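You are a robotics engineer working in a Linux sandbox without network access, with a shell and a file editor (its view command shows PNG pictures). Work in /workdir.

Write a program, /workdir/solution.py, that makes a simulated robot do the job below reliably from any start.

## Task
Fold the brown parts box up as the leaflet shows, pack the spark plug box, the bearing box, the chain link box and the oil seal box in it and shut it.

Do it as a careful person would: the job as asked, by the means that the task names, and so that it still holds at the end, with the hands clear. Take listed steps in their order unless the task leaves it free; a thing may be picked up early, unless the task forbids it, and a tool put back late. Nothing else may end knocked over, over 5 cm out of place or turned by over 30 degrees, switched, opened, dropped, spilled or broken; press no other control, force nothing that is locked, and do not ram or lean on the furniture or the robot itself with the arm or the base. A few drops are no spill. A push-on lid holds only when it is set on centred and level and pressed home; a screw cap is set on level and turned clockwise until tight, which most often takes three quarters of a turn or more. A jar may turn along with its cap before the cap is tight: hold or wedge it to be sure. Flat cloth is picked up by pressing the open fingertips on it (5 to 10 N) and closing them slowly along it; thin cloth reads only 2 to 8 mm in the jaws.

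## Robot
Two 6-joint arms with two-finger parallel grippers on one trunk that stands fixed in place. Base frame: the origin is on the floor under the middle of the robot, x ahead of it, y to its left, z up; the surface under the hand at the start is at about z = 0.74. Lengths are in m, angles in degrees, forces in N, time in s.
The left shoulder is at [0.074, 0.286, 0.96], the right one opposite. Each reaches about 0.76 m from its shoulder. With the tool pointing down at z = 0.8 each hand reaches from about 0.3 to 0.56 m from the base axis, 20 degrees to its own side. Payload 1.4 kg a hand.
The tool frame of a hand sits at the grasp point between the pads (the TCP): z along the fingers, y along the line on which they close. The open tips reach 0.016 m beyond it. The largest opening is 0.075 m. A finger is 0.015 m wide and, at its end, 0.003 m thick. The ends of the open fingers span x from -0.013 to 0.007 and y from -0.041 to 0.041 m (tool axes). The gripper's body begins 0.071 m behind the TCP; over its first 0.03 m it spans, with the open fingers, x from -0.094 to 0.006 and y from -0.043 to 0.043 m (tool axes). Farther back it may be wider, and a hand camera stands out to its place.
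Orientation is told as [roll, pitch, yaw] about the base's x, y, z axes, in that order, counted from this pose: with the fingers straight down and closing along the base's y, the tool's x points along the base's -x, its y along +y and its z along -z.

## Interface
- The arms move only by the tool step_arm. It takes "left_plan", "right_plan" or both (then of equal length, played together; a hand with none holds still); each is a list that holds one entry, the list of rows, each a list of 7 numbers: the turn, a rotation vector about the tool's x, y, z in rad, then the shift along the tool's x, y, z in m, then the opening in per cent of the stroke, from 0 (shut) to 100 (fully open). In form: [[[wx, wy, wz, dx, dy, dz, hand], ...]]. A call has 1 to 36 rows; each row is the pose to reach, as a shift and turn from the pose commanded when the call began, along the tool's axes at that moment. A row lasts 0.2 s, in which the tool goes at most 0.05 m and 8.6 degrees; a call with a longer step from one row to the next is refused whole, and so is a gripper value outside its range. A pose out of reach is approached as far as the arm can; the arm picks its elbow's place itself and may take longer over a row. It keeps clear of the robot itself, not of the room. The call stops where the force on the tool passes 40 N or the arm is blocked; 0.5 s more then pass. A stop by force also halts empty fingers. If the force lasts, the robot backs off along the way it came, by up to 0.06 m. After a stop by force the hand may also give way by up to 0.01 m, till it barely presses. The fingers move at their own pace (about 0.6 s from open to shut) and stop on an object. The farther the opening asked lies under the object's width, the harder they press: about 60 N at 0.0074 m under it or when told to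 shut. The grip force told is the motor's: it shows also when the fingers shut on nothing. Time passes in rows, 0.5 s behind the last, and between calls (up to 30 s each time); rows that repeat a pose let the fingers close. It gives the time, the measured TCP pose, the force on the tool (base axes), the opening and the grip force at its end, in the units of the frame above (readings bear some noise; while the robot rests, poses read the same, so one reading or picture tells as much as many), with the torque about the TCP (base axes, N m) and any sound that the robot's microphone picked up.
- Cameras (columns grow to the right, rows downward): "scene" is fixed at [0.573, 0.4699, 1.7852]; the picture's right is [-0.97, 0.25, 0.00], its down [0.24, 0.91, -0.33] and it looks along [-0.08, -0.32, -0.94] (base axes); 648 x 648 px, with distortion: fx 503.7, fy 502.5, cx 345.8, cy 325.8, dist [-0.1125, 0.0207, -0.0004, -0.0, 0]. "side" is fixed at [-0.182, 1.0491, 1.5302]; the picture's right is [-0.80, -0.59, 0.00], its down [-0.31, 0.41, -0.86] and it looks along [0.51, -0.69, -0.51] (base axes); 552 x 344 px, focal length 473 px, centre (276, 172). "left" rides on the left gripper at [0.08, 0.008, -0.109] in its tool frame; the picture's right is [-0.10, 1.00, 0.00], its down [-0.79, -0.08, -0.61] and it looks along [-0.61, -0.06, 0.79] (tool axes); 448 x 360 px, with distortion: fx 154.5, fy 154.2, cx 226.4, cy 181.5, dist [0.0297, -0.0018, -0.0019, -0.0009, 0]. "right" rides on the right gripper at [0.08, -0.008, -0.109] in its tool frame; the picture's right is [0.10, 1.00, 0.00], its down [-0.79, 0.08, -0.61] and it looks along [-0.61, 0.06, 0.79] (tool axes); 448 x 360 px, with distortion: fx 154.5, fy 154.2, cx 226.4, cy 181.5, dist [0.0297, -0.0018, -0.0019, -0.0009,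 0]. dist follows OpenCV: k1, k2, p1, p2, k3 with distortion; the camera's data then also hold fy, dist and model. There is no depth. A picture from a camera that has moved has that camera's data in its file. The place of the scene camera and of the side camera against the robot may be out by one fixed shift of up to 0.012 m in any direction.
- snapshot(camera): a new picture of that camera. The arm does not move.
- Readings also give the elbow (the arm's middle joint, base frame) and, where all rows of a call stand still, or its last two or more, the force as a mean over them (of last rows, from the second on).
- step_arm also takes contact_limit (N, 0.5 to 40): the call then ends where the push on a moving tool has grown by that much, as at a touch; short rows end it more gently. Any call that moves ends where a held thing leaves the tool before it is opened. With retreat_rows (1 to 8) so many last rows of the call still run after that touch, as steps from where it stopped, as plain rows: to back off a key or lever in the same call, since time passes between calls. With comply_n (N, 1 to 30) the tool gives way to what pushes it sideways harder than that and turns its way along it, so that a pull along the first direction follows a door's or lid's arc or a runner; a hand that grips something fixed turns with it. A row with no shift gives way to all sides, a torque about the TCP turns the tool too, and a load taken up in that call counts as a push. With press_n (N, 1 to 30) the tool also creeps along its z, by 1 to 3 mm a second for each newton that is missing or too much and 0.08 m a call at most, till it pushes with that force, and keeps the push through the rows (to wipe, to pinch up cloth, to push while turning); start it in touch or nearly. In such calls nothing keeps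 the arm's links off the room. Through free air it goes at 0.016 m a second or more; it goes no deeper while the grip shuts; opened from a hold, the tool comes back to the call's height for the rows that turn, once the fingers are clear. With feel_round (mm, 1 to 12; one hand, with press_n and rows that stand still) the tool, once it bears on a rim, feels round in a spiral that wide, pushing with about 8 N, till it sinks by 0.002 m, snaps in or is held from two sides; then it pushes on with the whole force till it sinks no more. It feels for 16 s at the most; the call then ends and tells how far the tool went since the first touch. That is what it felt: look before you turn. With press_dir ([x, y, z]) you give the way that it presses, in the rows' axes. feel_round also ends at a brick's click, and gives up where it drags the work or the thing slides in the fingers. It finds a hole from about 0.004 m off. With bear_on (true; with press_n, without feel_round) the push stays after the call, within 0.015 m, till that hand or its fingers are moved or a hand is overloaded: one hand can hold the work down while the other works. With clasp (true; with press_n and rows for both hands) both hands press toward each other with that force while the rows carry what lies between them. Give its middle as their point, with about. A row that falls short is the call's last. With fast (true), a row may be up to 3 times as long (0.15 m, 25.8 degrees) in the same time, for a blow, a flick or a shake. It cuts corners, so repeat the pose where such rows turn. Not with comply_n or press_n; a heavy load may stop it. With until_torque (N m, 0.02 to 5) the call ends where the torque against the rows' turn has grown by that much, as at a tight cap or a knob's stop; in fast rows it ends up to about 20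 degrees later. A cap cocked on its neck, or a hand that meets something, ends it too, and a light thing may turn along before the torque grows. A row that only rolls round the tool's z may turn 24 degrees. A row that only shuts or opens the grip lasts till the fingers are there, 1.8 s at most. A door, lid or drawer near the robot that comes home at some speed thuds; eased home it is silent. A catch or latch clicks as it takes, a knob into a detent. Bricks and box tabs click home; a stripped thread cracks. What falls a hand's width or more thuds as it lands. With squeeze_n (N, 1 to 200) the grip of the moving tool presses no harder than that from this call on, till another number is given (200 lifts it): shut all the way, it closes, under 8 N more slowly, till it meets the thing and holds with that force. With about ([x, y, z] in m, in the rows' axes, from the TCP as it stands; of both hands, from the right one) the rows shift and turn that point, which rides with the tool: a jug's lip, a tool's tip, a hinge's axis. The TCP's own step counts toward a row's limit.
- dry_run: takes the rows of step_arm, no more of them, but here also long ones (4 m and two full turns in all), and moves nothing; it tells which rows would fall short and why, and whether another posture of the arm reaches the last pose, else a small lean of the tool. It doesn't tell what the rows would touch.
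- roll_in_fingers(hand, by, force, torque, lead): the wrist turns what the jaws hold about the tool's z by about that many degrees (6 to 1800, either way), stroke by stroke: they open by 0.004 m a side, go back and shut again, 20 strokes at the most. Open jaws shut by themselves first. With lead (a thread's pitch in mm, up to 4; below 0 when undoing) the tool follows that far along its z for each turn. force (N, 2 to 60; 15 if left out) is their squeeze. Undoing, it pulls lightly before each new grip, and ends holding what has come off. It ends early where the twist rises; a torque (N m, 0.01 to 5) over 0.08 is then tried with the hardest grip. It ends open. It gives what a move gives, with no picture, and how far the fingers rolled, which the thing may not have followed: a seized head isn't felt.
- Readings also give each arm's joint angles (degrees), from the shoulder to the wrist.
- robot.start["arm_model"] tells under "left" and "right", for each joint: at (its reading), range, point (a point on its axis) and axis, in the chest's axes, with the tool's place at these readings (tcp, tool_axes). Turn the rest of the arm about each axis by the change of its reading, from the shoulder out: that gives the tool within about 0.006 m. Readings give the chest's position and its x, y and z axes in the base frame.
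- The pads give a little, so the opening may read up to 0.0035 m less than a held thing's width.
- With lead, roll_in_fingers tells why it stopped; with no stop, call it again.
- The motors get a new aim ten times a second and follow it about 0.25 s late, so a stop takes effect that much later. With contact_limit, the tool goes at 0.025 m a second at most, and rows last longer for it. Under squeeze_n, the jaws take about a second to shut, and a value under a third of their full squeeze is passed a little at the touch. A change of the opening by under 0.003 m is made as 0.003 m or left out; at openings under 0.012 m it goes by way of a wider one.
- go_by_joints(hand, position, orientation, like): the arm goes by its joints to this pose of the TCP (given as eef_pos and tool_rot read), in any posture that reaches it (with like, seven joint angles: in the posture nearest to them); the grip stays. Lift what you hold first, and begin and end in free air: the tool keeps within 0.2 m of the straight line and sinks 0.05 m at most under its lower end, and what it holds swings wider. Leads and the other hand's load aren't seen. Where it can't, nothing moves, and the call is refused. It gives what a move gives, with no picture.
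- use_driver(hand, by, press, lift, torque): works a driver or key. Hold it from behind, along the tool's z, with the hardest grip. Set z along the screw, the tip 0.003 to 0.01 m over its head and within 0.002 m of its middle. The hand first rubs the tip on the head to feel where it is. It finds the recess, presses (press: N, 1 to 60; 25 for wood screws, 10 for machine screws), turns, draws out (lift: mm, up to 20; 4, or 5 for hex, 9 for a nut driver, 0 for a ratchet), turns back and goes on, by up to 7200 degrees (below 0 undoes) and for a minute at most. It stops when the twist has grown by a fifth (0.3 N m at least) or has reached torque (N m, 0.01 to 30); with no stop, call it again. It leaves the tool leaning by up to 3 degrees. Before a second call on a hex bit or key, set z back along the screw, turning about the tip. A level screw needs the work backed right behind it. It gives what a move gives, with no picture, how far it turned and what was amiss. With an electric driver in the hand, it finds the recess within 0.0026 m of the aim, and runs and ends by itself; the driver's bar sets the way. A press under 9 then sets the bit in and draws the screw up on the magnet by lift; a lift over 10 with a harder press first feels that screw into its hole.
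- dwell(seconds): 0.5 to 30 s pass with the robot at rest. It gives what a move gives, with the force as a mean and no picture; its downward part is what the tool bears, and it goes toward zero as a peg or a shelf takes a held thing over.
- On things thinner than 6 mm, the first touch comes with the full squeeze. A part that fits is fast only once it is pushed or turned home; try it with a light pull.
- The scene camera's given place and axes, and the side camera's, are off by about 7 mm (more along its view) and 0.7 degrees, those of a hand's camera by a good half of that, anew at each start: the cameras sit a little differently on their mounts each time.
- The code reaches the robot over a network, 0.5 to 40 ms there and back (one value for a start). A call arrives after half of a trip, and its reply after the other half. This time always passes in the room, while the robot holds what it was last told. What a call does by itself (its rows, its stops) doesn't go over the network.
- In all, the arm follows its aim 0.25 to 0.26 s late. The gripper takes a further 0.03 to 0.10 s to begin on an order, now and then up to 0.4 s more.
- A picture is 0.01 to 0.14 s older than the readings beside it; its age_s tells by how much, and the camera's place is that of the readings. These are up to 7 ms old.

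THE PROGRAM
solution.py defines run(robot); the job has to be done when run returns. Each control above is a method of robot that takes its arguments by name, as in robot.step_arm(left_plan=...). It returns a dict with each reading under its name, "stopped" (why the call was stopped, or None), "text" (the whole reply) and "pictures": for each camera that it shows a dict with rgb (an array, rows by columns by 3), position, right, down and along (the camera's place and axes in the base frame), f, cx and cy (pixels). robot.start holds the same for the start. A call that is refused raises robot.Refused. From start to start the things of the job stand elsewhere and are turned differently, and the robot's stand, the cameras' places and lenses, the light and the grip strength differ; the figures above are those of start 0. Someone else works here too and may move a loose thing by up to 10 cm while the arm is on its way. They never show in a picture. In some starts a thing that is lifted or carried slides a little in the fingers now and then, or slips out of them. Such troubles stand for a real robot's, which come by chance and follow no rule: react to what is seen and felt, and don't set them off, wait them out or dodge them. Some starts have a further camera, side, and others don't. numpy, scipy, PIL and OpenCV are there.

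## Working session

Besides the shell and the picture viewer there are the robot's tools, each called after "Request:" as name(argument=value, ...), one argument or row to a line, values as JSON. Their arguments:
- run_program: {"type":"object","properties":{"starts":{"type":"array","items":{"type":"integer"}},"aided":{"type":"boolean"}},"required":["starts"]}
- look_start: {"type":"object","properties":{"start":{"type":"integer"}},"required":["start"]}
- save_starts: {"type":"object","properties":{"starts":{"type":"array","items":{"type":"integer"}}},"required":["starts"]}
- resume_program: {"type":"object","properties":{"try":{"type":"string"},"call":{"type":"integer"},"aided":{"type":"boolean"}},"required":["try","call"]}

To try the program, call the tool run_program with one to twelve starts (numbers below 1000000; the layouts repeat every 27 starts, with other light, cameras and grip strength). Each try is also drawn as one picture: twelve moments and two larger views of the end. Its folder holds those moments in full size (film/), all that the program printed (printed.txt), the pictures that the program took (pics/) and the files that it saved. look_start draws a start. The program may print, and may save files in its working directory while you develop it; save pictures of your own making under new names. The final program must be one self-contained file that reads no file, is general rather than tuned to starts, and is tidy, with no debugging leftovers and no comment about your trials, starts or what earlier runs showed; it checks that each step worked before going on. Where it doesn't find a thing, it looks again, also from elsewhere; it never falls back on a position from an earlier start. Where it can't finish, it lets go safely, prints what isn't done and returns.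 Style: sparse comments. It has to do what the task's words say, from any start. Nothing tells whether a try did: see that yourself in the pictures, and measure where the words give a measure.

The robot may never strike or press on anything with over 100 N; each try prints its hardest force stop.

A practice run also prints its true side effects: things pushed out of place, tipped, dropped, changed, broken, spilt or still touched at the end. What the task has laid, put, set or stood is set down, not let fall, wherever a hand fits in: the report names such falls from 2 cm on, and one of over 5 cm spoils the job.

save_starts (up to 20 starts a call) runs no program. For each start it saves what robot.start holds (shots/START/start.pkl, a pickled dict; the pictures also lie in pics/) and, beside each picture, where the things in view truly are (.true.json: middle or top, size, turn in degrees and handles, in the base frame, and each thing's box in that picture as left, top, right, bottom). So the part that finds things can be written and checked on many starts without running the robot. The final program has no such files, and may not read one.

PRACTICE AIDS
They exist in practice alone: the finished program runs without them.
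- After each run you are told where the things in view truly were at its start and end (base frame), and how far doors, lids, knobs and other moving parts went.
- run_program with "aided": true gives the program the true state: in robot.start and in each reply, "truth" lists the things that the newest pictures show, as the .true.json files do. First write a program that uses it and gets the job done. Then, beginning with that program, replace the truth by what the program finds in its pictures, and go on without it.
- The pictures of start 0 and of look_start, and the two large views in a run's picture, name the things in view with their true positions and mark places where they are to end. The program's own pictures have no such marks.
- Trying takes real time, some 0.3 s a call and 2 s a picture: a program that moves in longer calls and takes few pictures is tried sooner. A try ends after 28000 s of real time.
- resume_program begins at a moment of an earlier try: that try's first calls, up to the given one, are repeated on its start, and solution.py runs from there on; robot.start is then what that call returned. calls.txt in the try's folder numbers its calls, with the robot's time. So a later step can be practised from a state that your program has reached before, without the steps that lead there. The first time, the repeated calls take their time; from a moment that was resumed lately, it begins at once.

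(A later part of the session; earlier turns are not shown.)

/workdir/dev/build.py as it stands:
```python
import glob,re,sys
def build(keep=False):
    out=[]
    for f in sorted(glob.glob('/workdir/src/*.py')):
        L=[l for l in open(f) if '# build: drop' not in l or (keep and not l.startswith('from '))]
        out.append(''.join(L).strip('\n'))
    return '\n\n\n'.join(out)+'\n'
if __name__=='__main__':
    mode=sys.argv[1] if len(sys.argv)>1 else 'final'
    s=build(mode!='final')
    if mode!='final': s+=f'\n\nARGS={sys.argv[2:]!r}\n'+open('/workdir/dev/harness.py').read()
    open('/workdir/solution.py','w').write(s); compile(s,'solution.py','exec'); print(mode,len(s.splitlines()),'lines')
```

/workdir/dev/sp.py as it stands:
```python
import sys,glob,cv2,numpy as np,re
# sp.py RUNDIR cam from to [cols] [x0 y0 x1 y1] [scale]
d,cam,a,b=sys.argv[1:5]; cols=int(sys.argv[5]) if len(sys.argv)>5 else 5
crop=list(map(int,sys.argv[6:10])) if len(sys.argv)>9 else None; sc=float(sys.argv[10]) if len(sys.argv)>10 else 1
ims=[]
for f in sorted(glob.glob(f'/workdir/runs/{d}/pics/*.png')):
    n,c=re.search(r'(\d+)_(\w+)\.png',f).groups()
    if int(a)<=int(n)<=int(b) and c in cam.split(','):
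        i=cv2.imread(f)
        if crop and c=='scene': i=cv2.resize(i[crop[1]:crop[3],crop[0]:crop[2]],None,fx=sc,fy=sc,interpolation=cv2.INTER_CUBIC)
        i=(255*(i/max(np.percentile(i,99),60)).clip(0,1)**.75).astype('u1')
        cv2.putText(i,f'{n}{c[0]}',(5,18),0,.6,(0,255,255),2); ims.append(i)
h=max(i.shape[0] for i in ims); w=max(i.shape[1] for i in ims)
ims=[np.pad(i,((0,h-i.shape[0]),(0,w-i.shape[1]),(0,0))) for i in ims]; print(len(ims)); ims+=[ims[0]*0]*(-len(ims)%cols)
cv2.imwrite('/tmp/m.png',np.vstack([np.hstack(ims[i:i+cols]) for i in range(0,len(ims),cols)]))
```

View /tmp/m.png

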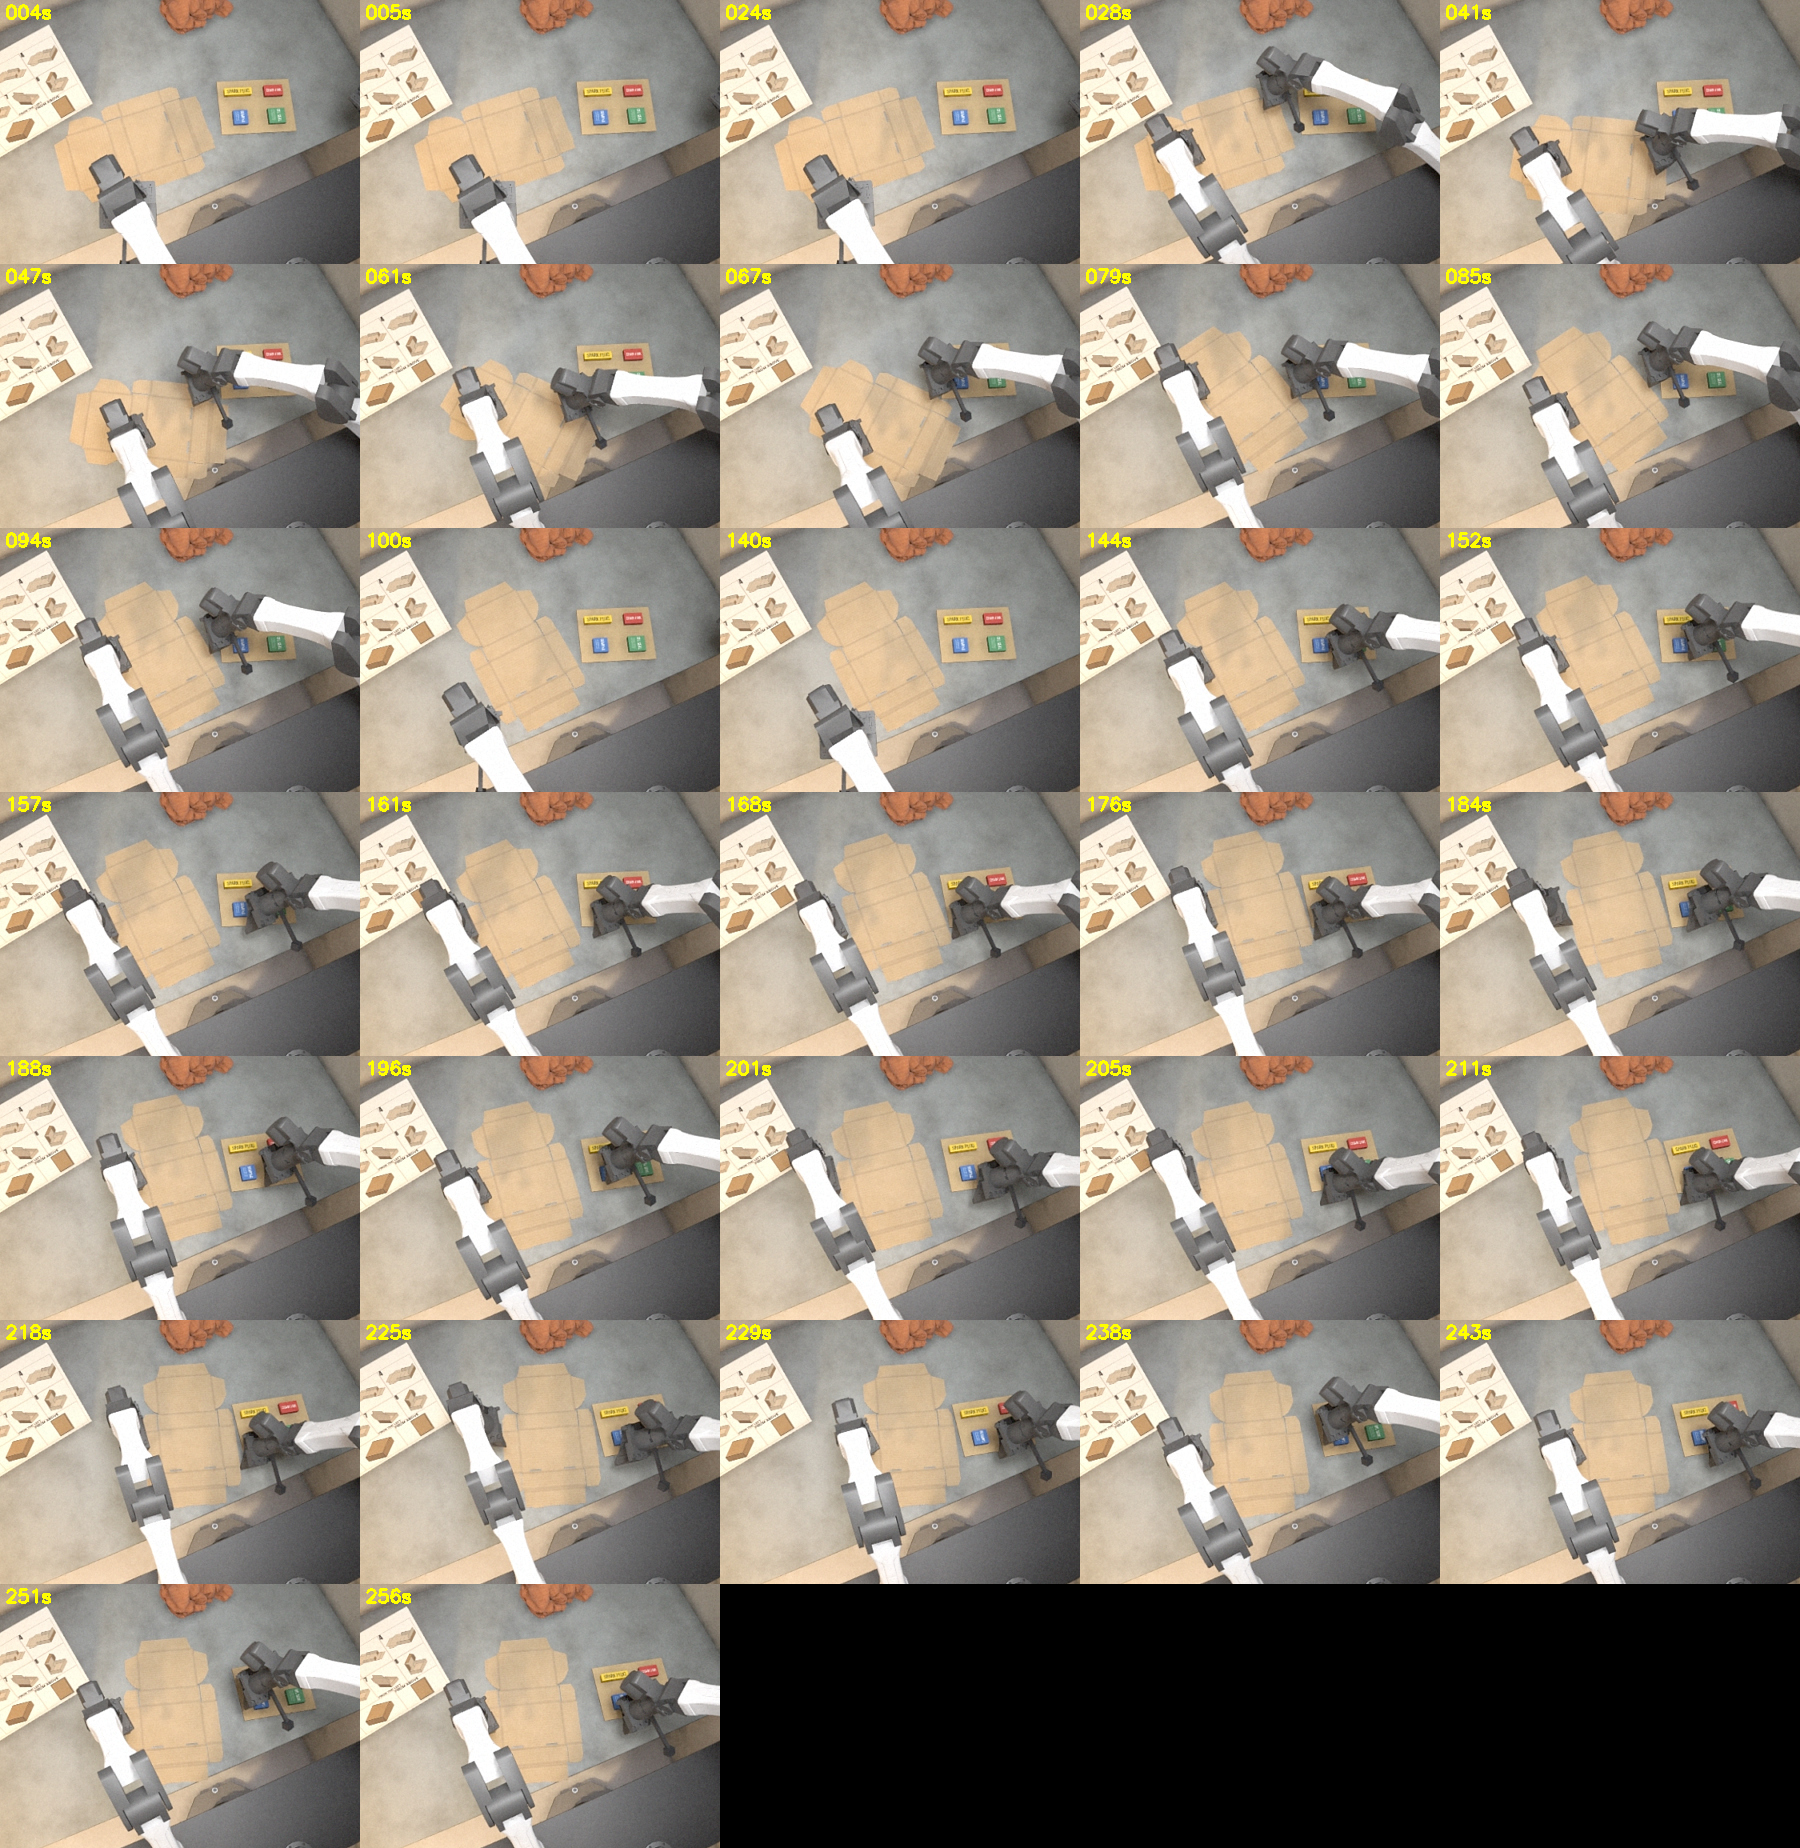

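```bash
cd /workdir && sed -n 140,186p runs/104_start155/calls.txt | cut -c1-250; python dev/build.py dev trace steps=4
```

```text
140 199.3 s snapshot
141 202.3 s step_arm
142 203.6 s step_arm
143 208.0 s step_arm
144 209.9 s step_arm
145 209.9 s snapshot
146 210.0 s snapshot
147 210.1 s snapshot
148 213.7 s step_arm
149 215.0 s step_arm
150 219.4 s step_arm
151 221.3 s step_arm
152 221.3 s snapshot
153 221.4 s snapshot
154 221.4 s snapshot
155 227.6 s step_arm
156 229.6 s dwell
157 232.2 s step_arm
158 234.9 s step_arm
159 234.9 s snapshot
160 235.0 s snapshot
161 240.3 s step_arm
162 241.5 s step_arm
163 241.5 s snapshot
164 241.6 s snapshot
165 241.7 s snapshot
166 243.8 s step_arm
167 244.9 s step_arm
168 245.9 s step_arm
169 247.2 s step_arm
170 249.2 s step_arm
171 249.2 s snapshot
172 249.3 s snapshot
173 249.3 s snapshot
174 251.4 s step_arm
175 252.9 s step_arm
176 252.9 s snapshot
177 253.0 s snapshot
178 255.6 s step_arm
179 257.3 s step_arm
180 257.3 s snapshot
181 257.4 s snapshot
182 260.4 s step_arm
183 261.7 s step_arm
184 266.1 s step_arm
185 268.2 s step_arm
186 268.2 s snapshot
dev 2034 lines
```

Request:
run_program(
  starts=[155,151],
  aided=true,
)

```text
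start 155: the program ran to its end; ended at 335 s after 206 calls; force stops 0; side effects: none; picture: runs/105_start155/film.png
truly, at the start (base frame, m): brown parts box middle [0.475, 0.203, 0.741], turned -5.0 degrees; spark plug box middle [0.504, -0.107, 0.76], turned 160.0 degrees; brown parts box inside top [0.475, 0.205, 0.743], turned -5.0 degrees; bearing box middle [0.424, -0.078, 0.758], turned 160.0 degrees; chain link box middle [0.465, -0.216, 0.758], turned 160.0 degrees; oil seal box middle [0.385, -0.187, 0.757], turned 160.0 degrees; brown parts box left front ear middle [0.345, 0.116, 0.741], turned to -0.0 degrees (shut 90.0, open 0.0); brown parts box left side middle [0.353, 0.213, 0.741], turned to 0.0 degrees (shut 90.0, open 0.0); brown parts box front wall middle [0.467, 0.106, 0.741], turned to -0.0 degrees (shut 90.0, open 0.0); brown parts box wall top middle [0.464, 0.077, 0.741], turned to -0.0 degrees (shut 90.0, open 0.0); brown parts box inner wall middle [0.462, 0.049, 0.741], turned to -0.0 degrees (shut 90.0, open 0.0); order board middle [0.442, -0.146, 0.744], turned 160.0 degrees; brown parts box left back ear middle [0.361, 0.31, 0.741], turned to 0.0 degrees (shut 90.0, open 0.0); brown parts box back wall middle [0.483, 0.3, 0.741], turned to -0.0 degrees (shut 90.0, open 0.0); brown parts box right front ear middle [0.588, 0.096, 0.741], turned to -0.0 degrees (shut 90.0, open 0.0); brown parts box right side middle [0.597, 0.193, 0.741], turned to 0.0 degrees (shut 90.0, open 0.0)
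truly, at the end (base frame, m): brown parts box middle [0.448, 0.167, 0.742], turned -81.0 degrees; spark plug box middle [0.505, -0.108, 0.76], turned 160.0 degrees; brown parts box inside top [0.45, 0.167, 0.743], turned -81.0 degrees; bearing box middle [0.425, -0.079, 0.758], turned 160.0 degrees; chain link box middle [0.465, -0.217, 0.758], turned 160.0 degrees; oil seal box middle [0.385, -0.187, 0.757], turned 160.0 degrees; brown parts box left side middle [0.434, 0.263, 0.767], turned to 88.0 degrees (shut 90.0, open 0.0); brown parts box right side middle [0.467, 0.047, 0.749], turned to 17.6 degrees (shut 90.0, open 0.0); brown parts box left front ear middle [0.342, 0.268, 0.766], turned to -40.4 degrees (shut 90.0, open 0.0); brown parts box right front ear middle [0.37, 0.033, 0.749], turned to 0.4 degrees (shut 90.0, open 0.0); brown parts box front wall middle [0.352, 0.152, 0.741], turned to -0.0 degrees (shut 90.0, open 0.0); brown parts box left back ear middle [0.52, 0.295, 0.766], turned to -40.4 degrees (shut 90.0, open 0.0); brown parts box right back ear middle [0.562, 0.062, 0.749], turned to 0.2 degrees (shut 90.0, open 0.0); brown parts box wall top middle [0.324, 0.148, 0.742], turned to 0.2 degrees (shut 90.0, open 0.0); brown parts box back wall middle [0.545, 0.181, 0.742], turned to 0.0 degrees (shut 90.0, open 0.0); brown parts box inner wall middle [0.296, 0.144, 0.742], turned to -0.0 degrees (shut 90.0, open 0.0)
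truly, parts that move: brown parts box left front ear turns from 90 (shut) to 0 (open) degrees: -0 at the start, -78.9 to 0.1 on the way, -40.4 at the end; brown parts box left side turns from 90 (shut) to 0 (open) degrees: 0 at the start, 0 to 161.6 on the way, 88 at the end; brown parts box front wall turns from 90 (shut) to 0 (open) degrees: -0 at the start, -0 to -0 on the way, -0 at the end; brown parts box wall top turns from 90 (shut) to 0 (open) degrees: -0 at the start, -0 to 0.3 on the way, 0.2 at the end; brown parts box inner wall turns from 90 (shut) to 0 (open) degrees: -0 at the start, -0 to -0 on the way, -0 at the end; brown parts box left back ear turns from 90 (shut) to 0 (open) degrees: 0 at the start, -78.9 to 0.1 on the way, -40.4 at the end; brown parts box back wall turns from 90 (shut) to 0 (open) degrees: -0 at the start, -0.1 to -0 on the way, 0 at the end; brown parts box right front ear turns from 90 (shut) to 0 (open) degrees: -0 at the start, -0 to 0.5 on the way, 0.4 at the end

start 151: the program ran to its end; ended at 210 s after 134 calls; force stops 0; side effects: none; picture: runs/105_start151/film.png
truly, at the start (base frame, m): brown parts box middle [0.454, 0.242, 0.741], turned -172.0 degrees; spark plug box middle [0.535, -0.229, 0.76], turned -66.0 degrees; brown parts box inside top [0.454, 0.24, 0.743], turned -172.0 degrees; bearing box middle [0.569, -0.307, 0.758], turned -66.0 degrees; chain link box middle [0.641, -0.183, 0.758], turned -66.0 degrees; oil seal box middle [0.675, -0.26, 0.757], turned -66.0 degrees; brown parts box right back ear middle [0.346, 0.13, 0.741], turned to 0.0 degrees (shut 90.0, open 0.0); brown parts box right lid wing middle [0.37, 0.036, 0.741], turned to 0.0 degrees (shut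 90.0, open 0.0); brown parts box right side middle [0.333, 0.225, 0.741], turned to 0.0 degrees (shut 90.0, open 0.0); brown parts box back wall middle [0.467, 0.146, 0.741], turned to -0.0 degrees (shut 90.0, open 0.0); brown parts box lid middle [0.48, 0.054, 0.741], turned to 0.0 degrees (shut 90.0, open 0.0); brown parts box lid flap middle [0.492, -0.032, 0.741], turned to 0.0 degrees (shut 90.0, open 0.0); brown parts box right front ear middle [0.32, 0.322, 0.741], turned to -0.0 degrees (shut 90.0, open 0.0); brown parts box left lid wing middle [0.59, 0.066, 0.741], turned to 0.0 degrees (shut 90.0, open 0.0); brown parts box left back ear middle [0.588, 0.163, 0.741], turned to 0.0 degrees (shut 90.0, open 0.0); brown parts box front wall middle [0.441, 0.338, 0.741], turned to -0.0 degrees (shut 90.0, open 0.0)
truly, at the end (base frame, m): brown parts box middle [0.468, 0.051, 0.742], turned -97.0 degrees; spark plug box middle [0.535, -0.229, 0.76], turned -66.0 degrees; brown parts box inside top [0.47, 0.051, 0.743], turned -97.0 degrees; bearing box middle [0.569, -0.307, 0.758], turned -66.0 degrees; chain link box middle [0.641, -0.183, 0.758], turned -66.0 degrees; oil seal box middle [0.675, -0.26, 0.757], turned -66.0 degrees; brown parts box right side middle [0.456, -0.046, 0.767], turned to 87.1 degrees (shut 90.0, open 0.0); brown parts box left side middle [0.48, 0.148, 0.767], turned to 86.2 degrees (shut 90.0, open 0.0); brown parts box right front ear middle [0.364, -0.054, 0.766], turned to -39.2 degrees (shut 90.0, open 0.0); brown parts box right back ear middle [0.544, -0.075, 0.766], turned to -39.2 degrees (shut 90.0, open 0.0); brown parts box left front ear middle [0.392, 0.177, 0.766], turned to -38.2 degrees (shut 90.0, open 0.0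); brown parts box front wall middle [0.372, 0.063, 0.741], turned to -0.0 degrees (shut 90.0, open 0.0); brown parts box left back ear middle [0.572, 0.155, 0.766], turned to -38.2 degrees (shut 90.0, open 0.0); brown parts box wall top middle [0.343, 0.066, 0.742], turned to 0.1 degrees (shut 90.0, open 0.0); brown parts box back wall middle [0.565, 0.039, 0.742], turned to 0.0 degrees (shut 90.0, open 0.0); brown parts box inner wall middle [0.315, 0.07, 0.742], turned to -0.0 degrees (shut 90.0, open 0.0)
truly, parts that move: brown parts box right back ear turns from 90 (shut) to 0 (open) degrees: 0 at the start, -77.9 to 0.1 on the way, -39.2 at the end; brown parts box right lid wing turns from 90 (shut) to 0 (open) degrees: 0 at the start, 0 to 0.1 on the way, 0.1 at the end; brown parts box right side turns from 90 (shut) to 0 (open) degrees: 0 at the start, 0 to 160.9 on the way, 87.1 at the end; brown parts box back wall turns from 90 (shut) to 0 (open) degrees: -0 at the start, -0 to -0 on the way, 0 at the end; brown parts box lid turns from 90 (shut) to 0 (open) degrees: 0 at the start, 0 to 0 on the way, 0 at the end; brown parts box lid flap turns from 90 (shut) to 0 (open) degrees: 0 at the start, 0 to 0 on the way, 0 at the end; brown parts box right front ear turns from 90 (shut) to 0 (open) degrees: -0 at the start, -77.9 to 0.1 on the way, -39.2 at the end; brown parts box left lid wing turns from 90 (shut) to 0 (open) degrees: 0 at the start, 0 to 0 on the way, 0 at the end
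```

```bash
cd /workdir && grep -v 'goal\[' runs/105_start155/log.txt | cut -c1-200; sed -n '/FOLD THE LEFT SIDE/,$p' runs/105_start155/log.txt | grep 'goal\[' | cut -c1-260
```

```text
0 t=0 cpu=2 FIND THE BLANK
 4 calibrate box(464,188,-5) err(-10,-16,-0.2) m 50
   no sight 10 -1
 19 calibrate box(464,188,-5) err(-10,-15,-0.3) m 51
  calib [ 0.7 -1.   0.7 -0.4  0.8 -1. ] [-2.  2. -0.] [ 1.8  0.1  1.9 -2.9  4.9 -3.1] [-2. -6. 26.] box(473,201,-6) err(-2,-2,-1.3) items 4
19 t=36 cpu=8 LAY THE BLANK READY
   place [456. 156. -96.] 6.9s
 24 stay box(472,201,-6) err(-3,-2,-1.1) m 41 33 16 [1 1 1] [ 2 -1  1]
   lean off 24 right 9
 35 drag box(388,197,-25) err(-3,-2,-1.2) m 26 30 -8 [ 0 -1  2] [ 2 -1 -2]
   place [456. 156. -96.] 6.9s
 40 stay box(388,197,-25) err(-3,-2,-1.2) m 32 29 9 [0 0 2] [1 0 1]
 52 drag box(373,173,-35) err(-2,-5,-1.2) m 19 20 23 [-1 -1  0] [ 6  7 -1]
   place [456. 156. -96.] 6.9s
 57 stay box(374,176,-35) err(-3,-2,-1.4) m 29 31 12 [ 0 -1  2] [ 1 -1  0]
 69 drag box(383,180,-46) err(-2,-2,-1.1) m 25 25 14 [-2  0  0] [ 1 -1 -1]
   place [456. 156. -96.] 6.9s
 74 stay box(382,179,-46) err(-2,-4,-1.4) m 29 27 23 [0 0 2] [5 5 0]
 86 drag box(422,168,-69) err(1,-4,-0.8) m 29 25 20 [ 1 -2 -1] [-1  2 -2]
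   place [456. 156. -96.] 6.7s
 91 stay box(422,169,-69) err(1,-4,-0.9) m 34 27 18 [ 1 -2  1] [ 0  0 -1]
 100 drag box(432,162,-72) err(1,-4,-0.6) m 35 24 19 [ 0 -1 -1] [ 0  2 -2]
   place [456. 156. -96.] 6.4s
 105 stay box(432,162,-72) err(1,-4,-0.7) m 39 25 18 [ 1 -2  0] [ 0  1 -1]
 113 drag box(436,168,-79) err(1,-4,-0.5) m 37 24 17 [ 1 -1  0] [-1  3 -2]
   place [456. 156. -96.] 7.0s
 118 stay box(437,168,-80) err(1,-4,-0.5) m 39 23 16 [ 1 -2  0] [-1  3 -2]
 126 drag box(446,165,-82) err(2,-3,-1.1) m 39 24 18 [-1 -2 -1] [ 0  2 -2]
 129 calibrate box(445,165,-82) err(1,-3,-1.2) m 55
   no sight 145 -1
 164 calibrate box(445,165,-82) err(1,-3,-1.2) m 54
  calib [ 1.5 -0.5  0.6 -1.6  0.8  0.2] [-2.  4.  2.] [ 0.7  1.1 -1.  -2.9  2.7  0.5] [ 1. -3.  0.] box(447,162,-82) err(5,-2,-1.0) items 4
164 t=252 cpu=83 FOLD THE LEFT SIDE
 168 stay box(447,161,-82) err(5,-1,-0.9) m 45 24 [ 0 -1  1]
 172 hold box(447,162,-82) err(5,-1,-1.0) m 42 21 [ 0 -1  1]
 179 fold_side box(447,161,-82) err(6,-2,-0.9) Ls=14/15 m 37 17 13 [ 0 -1  1] [3 1 3]
 185 fold_side box(447,163,-82) err(5,-2,-1.1) Ls=88/88 Lfe=-39/-40 Lbe=-39/-40 m 65 31 [-1 -1  0]
185 t=294 cpu=94 FOLD THE RIGHT SIDE
 189 stay box(448,161,-82) err(7,-2,-0.7) Ls=89/88 Lfe=-39/-40 Lbe=-39/-40 m 44 28 [-3  4  1]
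 193 hold box(448,161,-82) err(7,-2,-0.6) Ls=90/88 Lfe=-39/-40 Lbe=-40/-40 m 48 26 [-3  4  1]
 200 fold_side box(447,161,-82) err(6,-2,-0.8) Ls=90/88 Lfe=-39/-40 Lbe=-40/-40 Rs=15/18 m 43 9 20 [2 0 3] [0 1 0]
 206 fold_side box(447,160,-82) err(7,-2,-0.9) Ls=90/88 Lfe=-40/-40 Lbe=-40/-40 Rs=7/18 Rbe=5/0 m 45 36 [-1  0  1]
206 t=334 cpu=104 FOLD THE RIGHT SIDE
      165 l goal[-170.   -0.   70.] tip[-171.2   -0.4   69.3] F[ 0. -6.  2.] w29.4 dq[ 0.   0.1  0.   0.   0.3 -0.4] aim[-0.1  0.3 -0.1 -0.6 -0.6  0.6]
      166 r goal[ 96.7 -10.4  61.7] tip[ 95.9 -11.5  61.3] F[ 1. -2.  3.] w0.0 dq[ 0.2  0.1 -0.2  0.3  0.1 -0.3] aim[ 0.1  0.3 -0.1 -0.6 -0.6  0.6]
      169 r goal[60.  0.  3.] tip[61.2 -2.5 -4.1] F[ 2.  3. 19.] w0.0 dq[-0.   0.6  0.4 -0.5 -0.2  0.1] aim[ 0.1  1.9  1.2  0.7  5.4 -1.2]
      170 r goal[60.  0.  3.] tip[60.8 -6.4 -8.7] F[ 8.  4. 28.] w0.0 dq[ 0.1  1.1  0.5 -0.4 -0.6  0.3] aim[ 0.7  2.9  1.7  0.7  6.  -1.3]
      173 l goal[-133.1   -0.     2.1] tip[-138.7   -1.6    1.1] F[-5.  4. 15.] w29.8 dq[-0.   0.1 -0.1  0.5  1.5 -0.6] aim[ 0.3  0.9  0.2 -1.3 -1.6  0.8]
      174 l goal[-133.1    0.     1.5] tip[-127.1   -1.9    2.1] F[-15.   4.  15.] w30.7 dq[ 0.7  0.2 -0.3  0.6 -0.4  0.8] aim[  1.6   1.    0.2  -2.  -13.4   4.8]
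      175 l goal[-115.1   -0.    34.6] tip[-116.2   -1.5   35.4] F[-15.   2.   3.] w30.7 dq[ 0.2  0.1 -0.4  0.9  0.6 -0.4] aim[  1.2  -0.1  -0.2  -0.4 -10.2   3.9]
      176 l goal[-145.6    0.    30.1] tip[-143.3    0.1   29.6] F[-2. -1.  3.] w29.4 dq[-0.   0.5 -0.6  0.5 -0.7  0.4] aim[-0.1  0.3  0.1 -0.6 -0.6 -0.6]
      180 l goal[-55.1   0.    5.6] tip[-64.1  -8.5  13. ] F[-16.  -1.  31.] w0.0 dq[-1.1 -1.1 -0.2  3.9  0.  -1.1] aim[ 0.1  0.5  0.3 -0.6  1.6  0.3]
      182 l goal[-140.   -0.   80.] tip[-139.9    0.6   79.1] F[-1.  5. -2.] w0.0 dq[ 0.1  0.3 -0.4  0.2  0.2 -0. ] aim[-0.1 -0.3 -0.1  0.6 -0.6 -0.6]
      183 r goal[104.3 -12.   74.3] tip[103.5 -10.2  73.3] F[-3.  9. -1.] w0.0 dq[ 0.   0.2 -0.1 -0.5  0.2  0.3] aim[-0.1 -0.3  0.1  0.6 -0.6 -0.6]
      186 r goal[170.  -0.  70.] tip[169.9   0.6  70.8] F[  5. -12.   1.] w30.1 dq[-0.  -0.3  0.5 -0.4 -0.   0.1] aim[-0.1  0.3 -0.1  0.6  0.6 -0.6]
      187 l goal[-35.9 -11.3  67.1] tip[-36.6 -16.1  65.4] F[-0. -0.  2.] w0.0 dq[ 0.1 -0.2  0.6  0.2  0.1  0. ] aim[ 0.1  0.3  0.1 -0.6  0.6  0.6]
      190 l goal[-10.   0.   3.] tip[-11.8  -3.4   1. ] F[-5. -1. 25.] w0.0 dq[-0.3  0.1  0.4  0.1 -0.4 -0. ] aim[ 0.1  1.5  0.9 -0.   4.4 -0.7]
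      191 l goal[-10.   0.   3.] tip[-10.9  -4.3   0.2] F[-9. -1. 28.] w0.0 dq[-0.2  0.3  0.3  0.2 -0.5  0.2] aim[ 0.6  1.8  1.  -0.5  2.2  0.2]
      194 r goal[133.2  -0.    2.6] tip[126.7  -0.8  -3.3] F[-2.  6.  9.] w29.8 dq[ 0.4  0.9 -0.3 -0.9 -0.8  0.7] aim[ 0.3  1.1  0.4 -1.2  0.3  0.8]
      195 r goal[133.2  -0.   -3.6] tip[117.5  -5.2  -3.2] F[ 8. 11. 11.] w30.7 dq[ 1.1  0.5 -0.7 -0.3 -1.9  1.3] aim[  2.    1.   -0.1  -4.2 -10.1   4.7]
      196 r goal[112.3  -0.   29.9] tip[104.5  -4.6  33.3] F[12. -1.  2.] w30.7 dq[ 0.7  0.1 -0.9  0.8 -0.8  0.4] aim[ 1.5 -0.2 -0.4 -2.1 -7.7  3.8]
      197 r goal[142.7  -0.   30.6] tip[142.2   1.1  30.1] F[  6. -12.   2.] w30.1 dq[ 0.2  0.5 -0.9  0.3  0.5  0.3] aim[-0.1  0.3 -0.1  0.6 -0.2 -0.6]
      201 r goal[55.1 -0.   5.6] tip[57.4 -0.7  0.3] F[  6. -11.   2.] w0.0 dq[ 0.1  0.   0.8 -0.5  1.  -0. ] aim[ 0.1  0.6  0.1 -0.4  1.5  0.3]
      203 r goal[140.  -0.  80.] tip[139.1   3.   81. ] F[-4. 11. -1.] w0.0 dq[-0.  -0.1 -0.  -0.7 -0.   0.2] aim[-0.1 -0.3 -0.1  0.6 -0.6 -0.6]
      204 l goal[-41.3 -12.9  80.8] tip[-42.2  -8.4  80.5] F[ 1. -0. -3.] w0.0 dq[-0.2  0.4 -0.5 -0.4  0.2  0.1] aim[-0.1 -0.3 -0.1  0.6 -0.6 -0.6]
```

```bash
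cd /workdir && cat src/c_arm.py
```

```text
from b_card import *  # build: drop

JOINTS = [0, 1, 3, 4, 5, 6]
STIFFNESS = vec(350, 350, 300, 50, 20, 15) * 1000 * np.pi / 180
FRICTION = vec(0.08, 0.27, 0.12, 0.6, 0.6, 0.6)
STROKE = 75.0
TIP = vec(2, 0, 16)


def beads(*capsules):
    return np.array([[*p, r] for a, b, r in capsules for p in np.linspace(a, b, 2 + int(norm(vec(*a) - b) / r))])


FINGER = beads(((3, 0, 10), (-4, 0, -10), 7), ((-8, 0, -16), (-14, 0, -28), 14), ((-20, 0, -38), (-32, 0, -52), 22),
               ((-5, 0, -40), (-8, 0, -60), 18))
HAND = beads(((-55, 0, -58), (-60, 0, -60), 22), ((-43, 0, -105), (-43, 0, -165), 32),
             *[((-80, y, -86), (-8, y, -86), 17) for y in (-29, 0, 29)],
             ((-15, 0, -150), (85, 0, -132), 7), ((92, 0, -124), (93, 0, -126), 21))


def camera_pose(data):
    return pose(nearest_rotation([data["right"], data["down"], data["along"]]).T, 1000 * vec(*data["position"]))


class Arm:
    def __init__(self, start, side):
        self.side = side  # build: drop
        self.name = "left" if side == LEFT else "right"
        model = start["arm_model"][self.name]
        chest = 1000 * vec(*start["chest position"])
        self.at = np.array(model["at"])[JOINTS]
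        self.low, self.high = np.array(model["range"])[JOINTS].T + [[4], [-4]]
        self.low[2], self.high[2] = 34, 160
        self.points = 1000 * np.array(model["point"])[JOINTS] + chest
        self.axes = unit(np.array(model["axis"])[JOINTS])
        self.tool = pose(nearest_rotation(model["tool_axes"]).T, 1000 * vec(*model["tcp"]) + chest)
        self.offset, self.shift = np.zeros(6), np.zeros(3)
        self.q = np.array(start[self.name + "_joint angles"])[JOINTS]
        self.read(start)
        self.settle()
        self.opening, self.load = self.width, 0
        self.told_mount = self.mount = inv(self.reading) @ camera_pose(start["pictures"][self.name])

    def read(self, reply):
        n = self.name
        R = Rotation.from_euler("xyz", reply[n + "_tool_rot"], degrees=True).as_matrix() @ DOWN
        self.reading = pose(R, 1000 * vec(*reply[n + "_eef_pos"]))
        self.q = np.array(reply[n + "_joint angles"])[JOINTS]
        self.width = 1000 * reply[n + "_width"]
        self.force = vec(*reply[n + "_force"])
        self.torque = 1000 * vec(*reply[n + "_wrist_torque"])  # build: drop

    def settle(self, q=None):
        self.aim = self.goal = self.q if q is None else q
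        self.drag, self.push = np.zeros(6), np.zeros(3)

    def chain(self, q):
        T, points, axes = np.eye(4), [], []
        for p, a, d in zip(self.points, self.axes, q - self.at):
            points.append(apply(T, p))
            axes.append(T[:3, :3] @ a)
            T = T @ turn_about(a, p, d)
        return T @ self.tool, np.array(points), np.array(axes)

    def fk(self, q):
        return self.chain(q)[0]

    def jacobian(self, q, tip=TIP):
        """The true tool pose at these motor angles, and how the tip shifts and turns with each."""
        T, points, axes = self.chain(q + self.offset)
        return pose(None, self.shift) @ T, np.radians(cross(axes, apply(T, tip) - points)).T, axes.T

    @property
    def now(self):
        return self.jacobian(self.q)[0]

    def tip(self, tip=TIP):
        return apply(self.now, tip)

    def relaxed(self, opening=None):
        return Way(self.tip(), self.now[:3, :3], opening=opening)

    def bulk(self, q, opening=0.0):
        """Spheres (x, y, z, radius) that cover the arm."""
        T, points, axes = self.chain(q + self.offset)
        _, shoulder, elbow, wrist, knuckle, _ = points
        crook = elbow + 55 * cross(unit(wrist - elbow), axes[2])
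        links = beads((shoulder, elbow, 45), (crook, wrist, 40), (wrist - 15 * axes[3], wrist + 15 * axes[3], 36),
                      (wrist, knuckle, 32), (knuckle + 22 * axes[4], knuckle - 34 * axes[4], 34))
        hand = np.vstack([FINGER + (0, opening / 2, 0, 0), FINGER - (0, opening / 2, 0, 0), HAND, (*TIP, self.load)])
        return np.vstack([np.c_[apply(T, hand[:, :3]), hand[:, 3]], links]) + [*self.shift, 0]

    def solve(self, point, R, tip=TIP, q=None):
        """Motor angles that bring the tip to the point; the tool leans off R where the joints need it."""
        q = np.clip(np.r_[self.goal[:5], 0] if q is None else q, self.low, self.high)
        for _ in range(60):
            T, Jp, Jr = self.jacobian(q, tip)
            miss = point - apply(T, tip)
            J = np.vstack([Jp, 0.15 * Jr])
            e = np.r_[miss, 0.15 * rotvec(R @ T[:3, :3].T)]
            free = np.ones(6, bool)
            for _ in range(3):
                A = J * free
                step = np.linalg.solve(A.T @ A + 0.004 * np.eye(6), A.T @ e)
                stuck = free & (((q >= self.high) & (step > 0)) | ((q <= self.low) & (step < 0)))
                if not stuck.any():
                    break
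                free &= ~stuck
            size = np.abs(step).max()
            q = np.clip(q + step * min(1, 15 / (size + 1e-9)), self.low, self.high)
            if size < 0.02:
                break
        T = self.jacobian(q)[0]
        return q, norm(point - apply(T, tip)), norm(rotvec(R @ T[:3, :3].T))

    def spring(self, q, force, tip):
        """How far the joints' aim has to lie beyond q for the tip to push with that force."""
        return np.degrees(self.jacobian(q, tip)[1].T @ force) / STIFFNESS

    def lacking(self, way, direction):
        """The further push along a direction that would bring the tip to its place."""
        give = direction @ self.jacobian(self.q, way.tip)[1] @ self.spring(self.q, direction, way.tip)
        return direction @ (way.point - self.tip(way.tip)) / give


def gap(a, b):
    return (norm(a[:, None, :3] - b[:, :3]) - a[:, 3:] - b[:, 3]).min()


class Way:
    """A place for a fingertip in the base frame, with the push it is to give there."""

    def __init__(self, point, R, tip=TIP, opening=None, push=(0, 0, 0), speed=150):
        self.point, self.R, self.tip, self.opening = vec(*point), R, vec(*tip), opening
        self.push, self.speed = vec(*push), speed

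    def moved(self, by):
        return Way(self.point + by, self.R, self.tip, self.opening)

    def backed(self, by):
        return self.moved(-by * self.R[:, 2])


class Rig:
    def __init__(self, robot):
        self.robot = robot
        self.arms = {s: Arm(robot.start, s) for s in (LEFT, RIGHT)}
        self.text, self.clicks = "", 0

    def call(self, control, **arguments):
        try:
            reply = getattr(self.robot, control)(**arguments)
        except self.robot.Refused as refusal:
            for arm in self.arms.values():
                arm.settle()
            raise Failed(f"{control} was refused: {refusal}")
        if "left_eef_pos" in reply:
            self.text = reply["text"]
            self.clicks += sum(line.count("click") for line in self.text.splitlines() if line.startswith("heard"))
            for arm in self.arms.values():
                arm.read(reply)
        return reply

    def wait(self, seconds):
        self.call("dwell", seconds=seconds)

    def jump(self, side, q):
        arm = self.arms[side]
        T = arm.fk(q)
        self.call("go_by_joints", hand=arm.name, position=(T[:3, 3] / 1000).tolist(),
                  orientation=Rotation.from_matrix(T[:3, :3] @ DOWN).as_euler("xyz", degrees=True).tolist(),
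                  like=np.insert(q, 2, 0).tolist())
        arm.settle(q)

    def plan(self, side, ways):
        """For each way, rows of (goal, drag, push, aim, opening) that lead the arm there."""
        arm = self.arms[side]
        q, drag, push, aim, opening = arm.goal, arm.drag, arm.push, arm.aim, arm.opening
        legs = []
        for way in ways:
            rows = []
            legs.append(rows)
            end, miss, _ = arm.solve(way.point, way.R, way.tip, q)
            if miss > 6:
                raise Failed(f"the {arm.name} hand can't reach {np.round(way.point)}")
            A, B = (arm.jacobian(k)[0] @ pose(None, way.tip) for k in (q, end))
            if (way.opening or 0) > opening:
                opening = min(max(opening, arm.width), way.opening)
            push0, opening0 = push, opening
            opening1 = opening if way.opening is None else way.opening
            steps = max(norm(B[:3, 3] - A[:3, 3]) / (0.2 * way.speed), norm(rotvec(A[:3, :3].T @ B[:3, :3])) / 6,
                        norm(way.push - push) / 6, abs(opening1 - opening) / 25, 1)
            for t in np.linspace(0, 1, int(np.ceil(steps)) + 1)[1:]:
                T = blend(A, B, t)
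                last, q = q, end if t == 1 else arm.solve(T[:3, 3], T[:3, :3], way.tip, q)[0]
                drag = np.clip(drag + 3 * (q - last), -FRICTION, FRICTION)
                push, opening = push0 + t * (way.push - push0), opening0 + t * (opening1 - opening0)
                before, aim = aim, np.clip(q + drag + arm.spring(q, push, way.tip), arm.low - 3, arm.high + 3)
                D = inv(arm.fk(before)) @ arm.fk(aim)
                parts = int(max(norm(D[:3, 3]) / 45, norm(rotvec(D[:3, :3])) / 8)) + 1
                rows += [(q, drag, push, before + (aim - before) * (k + 1) / parts, opening) for k in range(parts)]
        return legs

    def play(self, plans, **options):
        plans = {s: rows for s, rows in plans.items() if rows}
        length = max(map(len, plans.values()), default=0)
        queue = [{s: rows[min(i, len(rows) - 1)] for s, rows in plans.items()} for i in range(length)]
        standing = {s: (arm.goal, arm.drag, arm.push, arm.aim, arm.opening) for s, arm in self.arms.items()}
        for _ in range(length + 3):
            if not queue:
                break
            batch, queue = queue[:36], queue[36:]
            arguments = dict(options)
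            for s in batch[0]:
                arm = self.arms[s]
                back, steps = inv(arm.fk(arm.aim)), []
                for row in batch:
                    arm.goal, arm.drag, arm.push, arm.aim, arm.opening = row[s]
                    D = back @ arm.fk(arm.aim)
                    steps.append([*np.radians(rotvec(D[:3, :3])).tolist(), *(D[:3, 3] / 1000).tolist(),
                                  float(np.clip(100 * arm.opening / STROKE, 0, 100))])
                arguments[arm.name + "_plan"] = [steps]
            stopped = self.call("step_arm", **arguments)["stopped"]
            if stopped or "out of reach" in self.text:
                for s in self.arms if stopped else plans:
                    self.arms[s].settle()
                if "left the tool" not in (stopped or ""):
                    raise Failed(f"the arm stopped: {stopped or 'out of reach'}")
                if self.arms[RIGHT].load:
                    self.arms[RIGHT].load = 0
                    raise Failed("the small box has slipped out")
                # Card that slides out of the jaws stops both arms, and they take up their ways again.
                rest = [{**standing, **row} for row in batch[int(re.search(r"row (\d+)", stopped)[1]) - 1:] + queue]
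                queue = [{s: (*row[:3], (row[3] + self.arms[s].q) / 2, row[4]) for s, row in rest[0].items()}] + rest

    def move(self, ways, **options):
        plans = {s: self.plan(s, w) for s, w in ways.items()}
        if len({len(legs) for legs in plans.values()}) == 1:
            for legs in zip(*plans.values()):
                n = max(map(len, legs))
                for rows in legs:
                    rows[:] = [rows[i * len(rows) // n] for i in range(n)]
        self.play({s: sum(legs, []) for s, legs in plans.items()}, **options)

    def room(self, spheres):
        """How much room the spheres have toward the table and the robot's stand."""
        x, _, z, r = spheres.T
        return min((z - r).min() - TABLE, np.maximum(x - r - 165, z - r - 880).min())

    def route(self, side, way):
        """The shortest clear path through the joints, by way of raised and drawn-back places."""
        arm, other = self.arms[side], self.arms[-side]
        others, opening = other.bulk(other.q, other.width), max(arm.opening, way.opening or 0)
        end, miss, _ = arm.solve(way.point, way.R, way.tip)
        if miss > 6:
            raise Failed(f"the {arm.name} hand can't reach {np.round(way.point)}")

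        def room(q):
            spheres = arm.bulk(q, opening)
            return min(self.room(spheres), gap(spheres, others) - 15)

        def stops(q):
            T = arm.jacobian(q)[0]
            shifts = [-60 * T[:3, 2], 60 * Z, 130 * Z, 60 * Z - 90 * T[:3, 2], (0, -side * 90, 100), (-40, -side * 150, 140)]
            return [q] + [arm.solve(apply(T, TIP) + d, T[:3, :3], TIP, q)[0] for d in shifts]

        def length(path):
            return np.abs(np.diff(path, axis=0) * (3, 3, 2, 1, 1, 0.7)).max(1).sum()

        def shortfall(path, limit):
            worst, done, total = 0, 0, length(path)
            for a, b in zip(path, path[1:]):
                step = length([a, b])
                for t in np.linspace(0, 1, int(step / 6) + 2)[1:]:
                    wanted = min(25, first + (done + t * step) / 3, last + (total - done - t * step) / 3)
                    worst = max(worst, wanted - room(a + t * (b - a)))
                    if worst >= limit:
                        return worst
                done += step
            return worst

        first, last = room(arm.goal) - 3, room(end) - 3
        best, least = None, np.inf
        for path in sorted(([arm.goal, a, b, end] for a in stops(arm.goal) for b in stops(end)), key=length):
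            short = shortfall(path, least)
            if short < least:
                best, least = path, short
            if least == 0:
                break
        self.least = least  # build: drop
        if least > 25:
            raise Failed(f"no clear way for the {arm.name} hand")
        return best

    def travel(self, side, way, **options):
        arm, rows = self.arms[side], []
        path, aim = self.route(side, way), arm.aim
        opening = arm.opening if way.opening is None else way.opening
        for a, b in zip(path, path[1:]):
            drag = np.clip(3 * (b - a), -FRICTION, FRICTION)
            while np.abs(b - a).max() > 1e-6:
                step = b + drag - aim
                pace = norm(arm.jacobian(aim)[1] @ step) / 36, norm(arm.jacobian(aim)[2] @ step) / 7, np.abs(step).max() / 9
                aim = aim + step / max(1, *pace)
                rows.append((aim - drag, drag, np.zeros(3), aim, opening))
                if max(pace) <= 1:
                    break
        self.play({side: rows or [(arm.goal, arm.drag, arm.push, aim, opening)]}, **options)
```

```bash
cd /workdir && python dev/sp.py 104_start155 left,right 141 200 4
```

```text
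15
```

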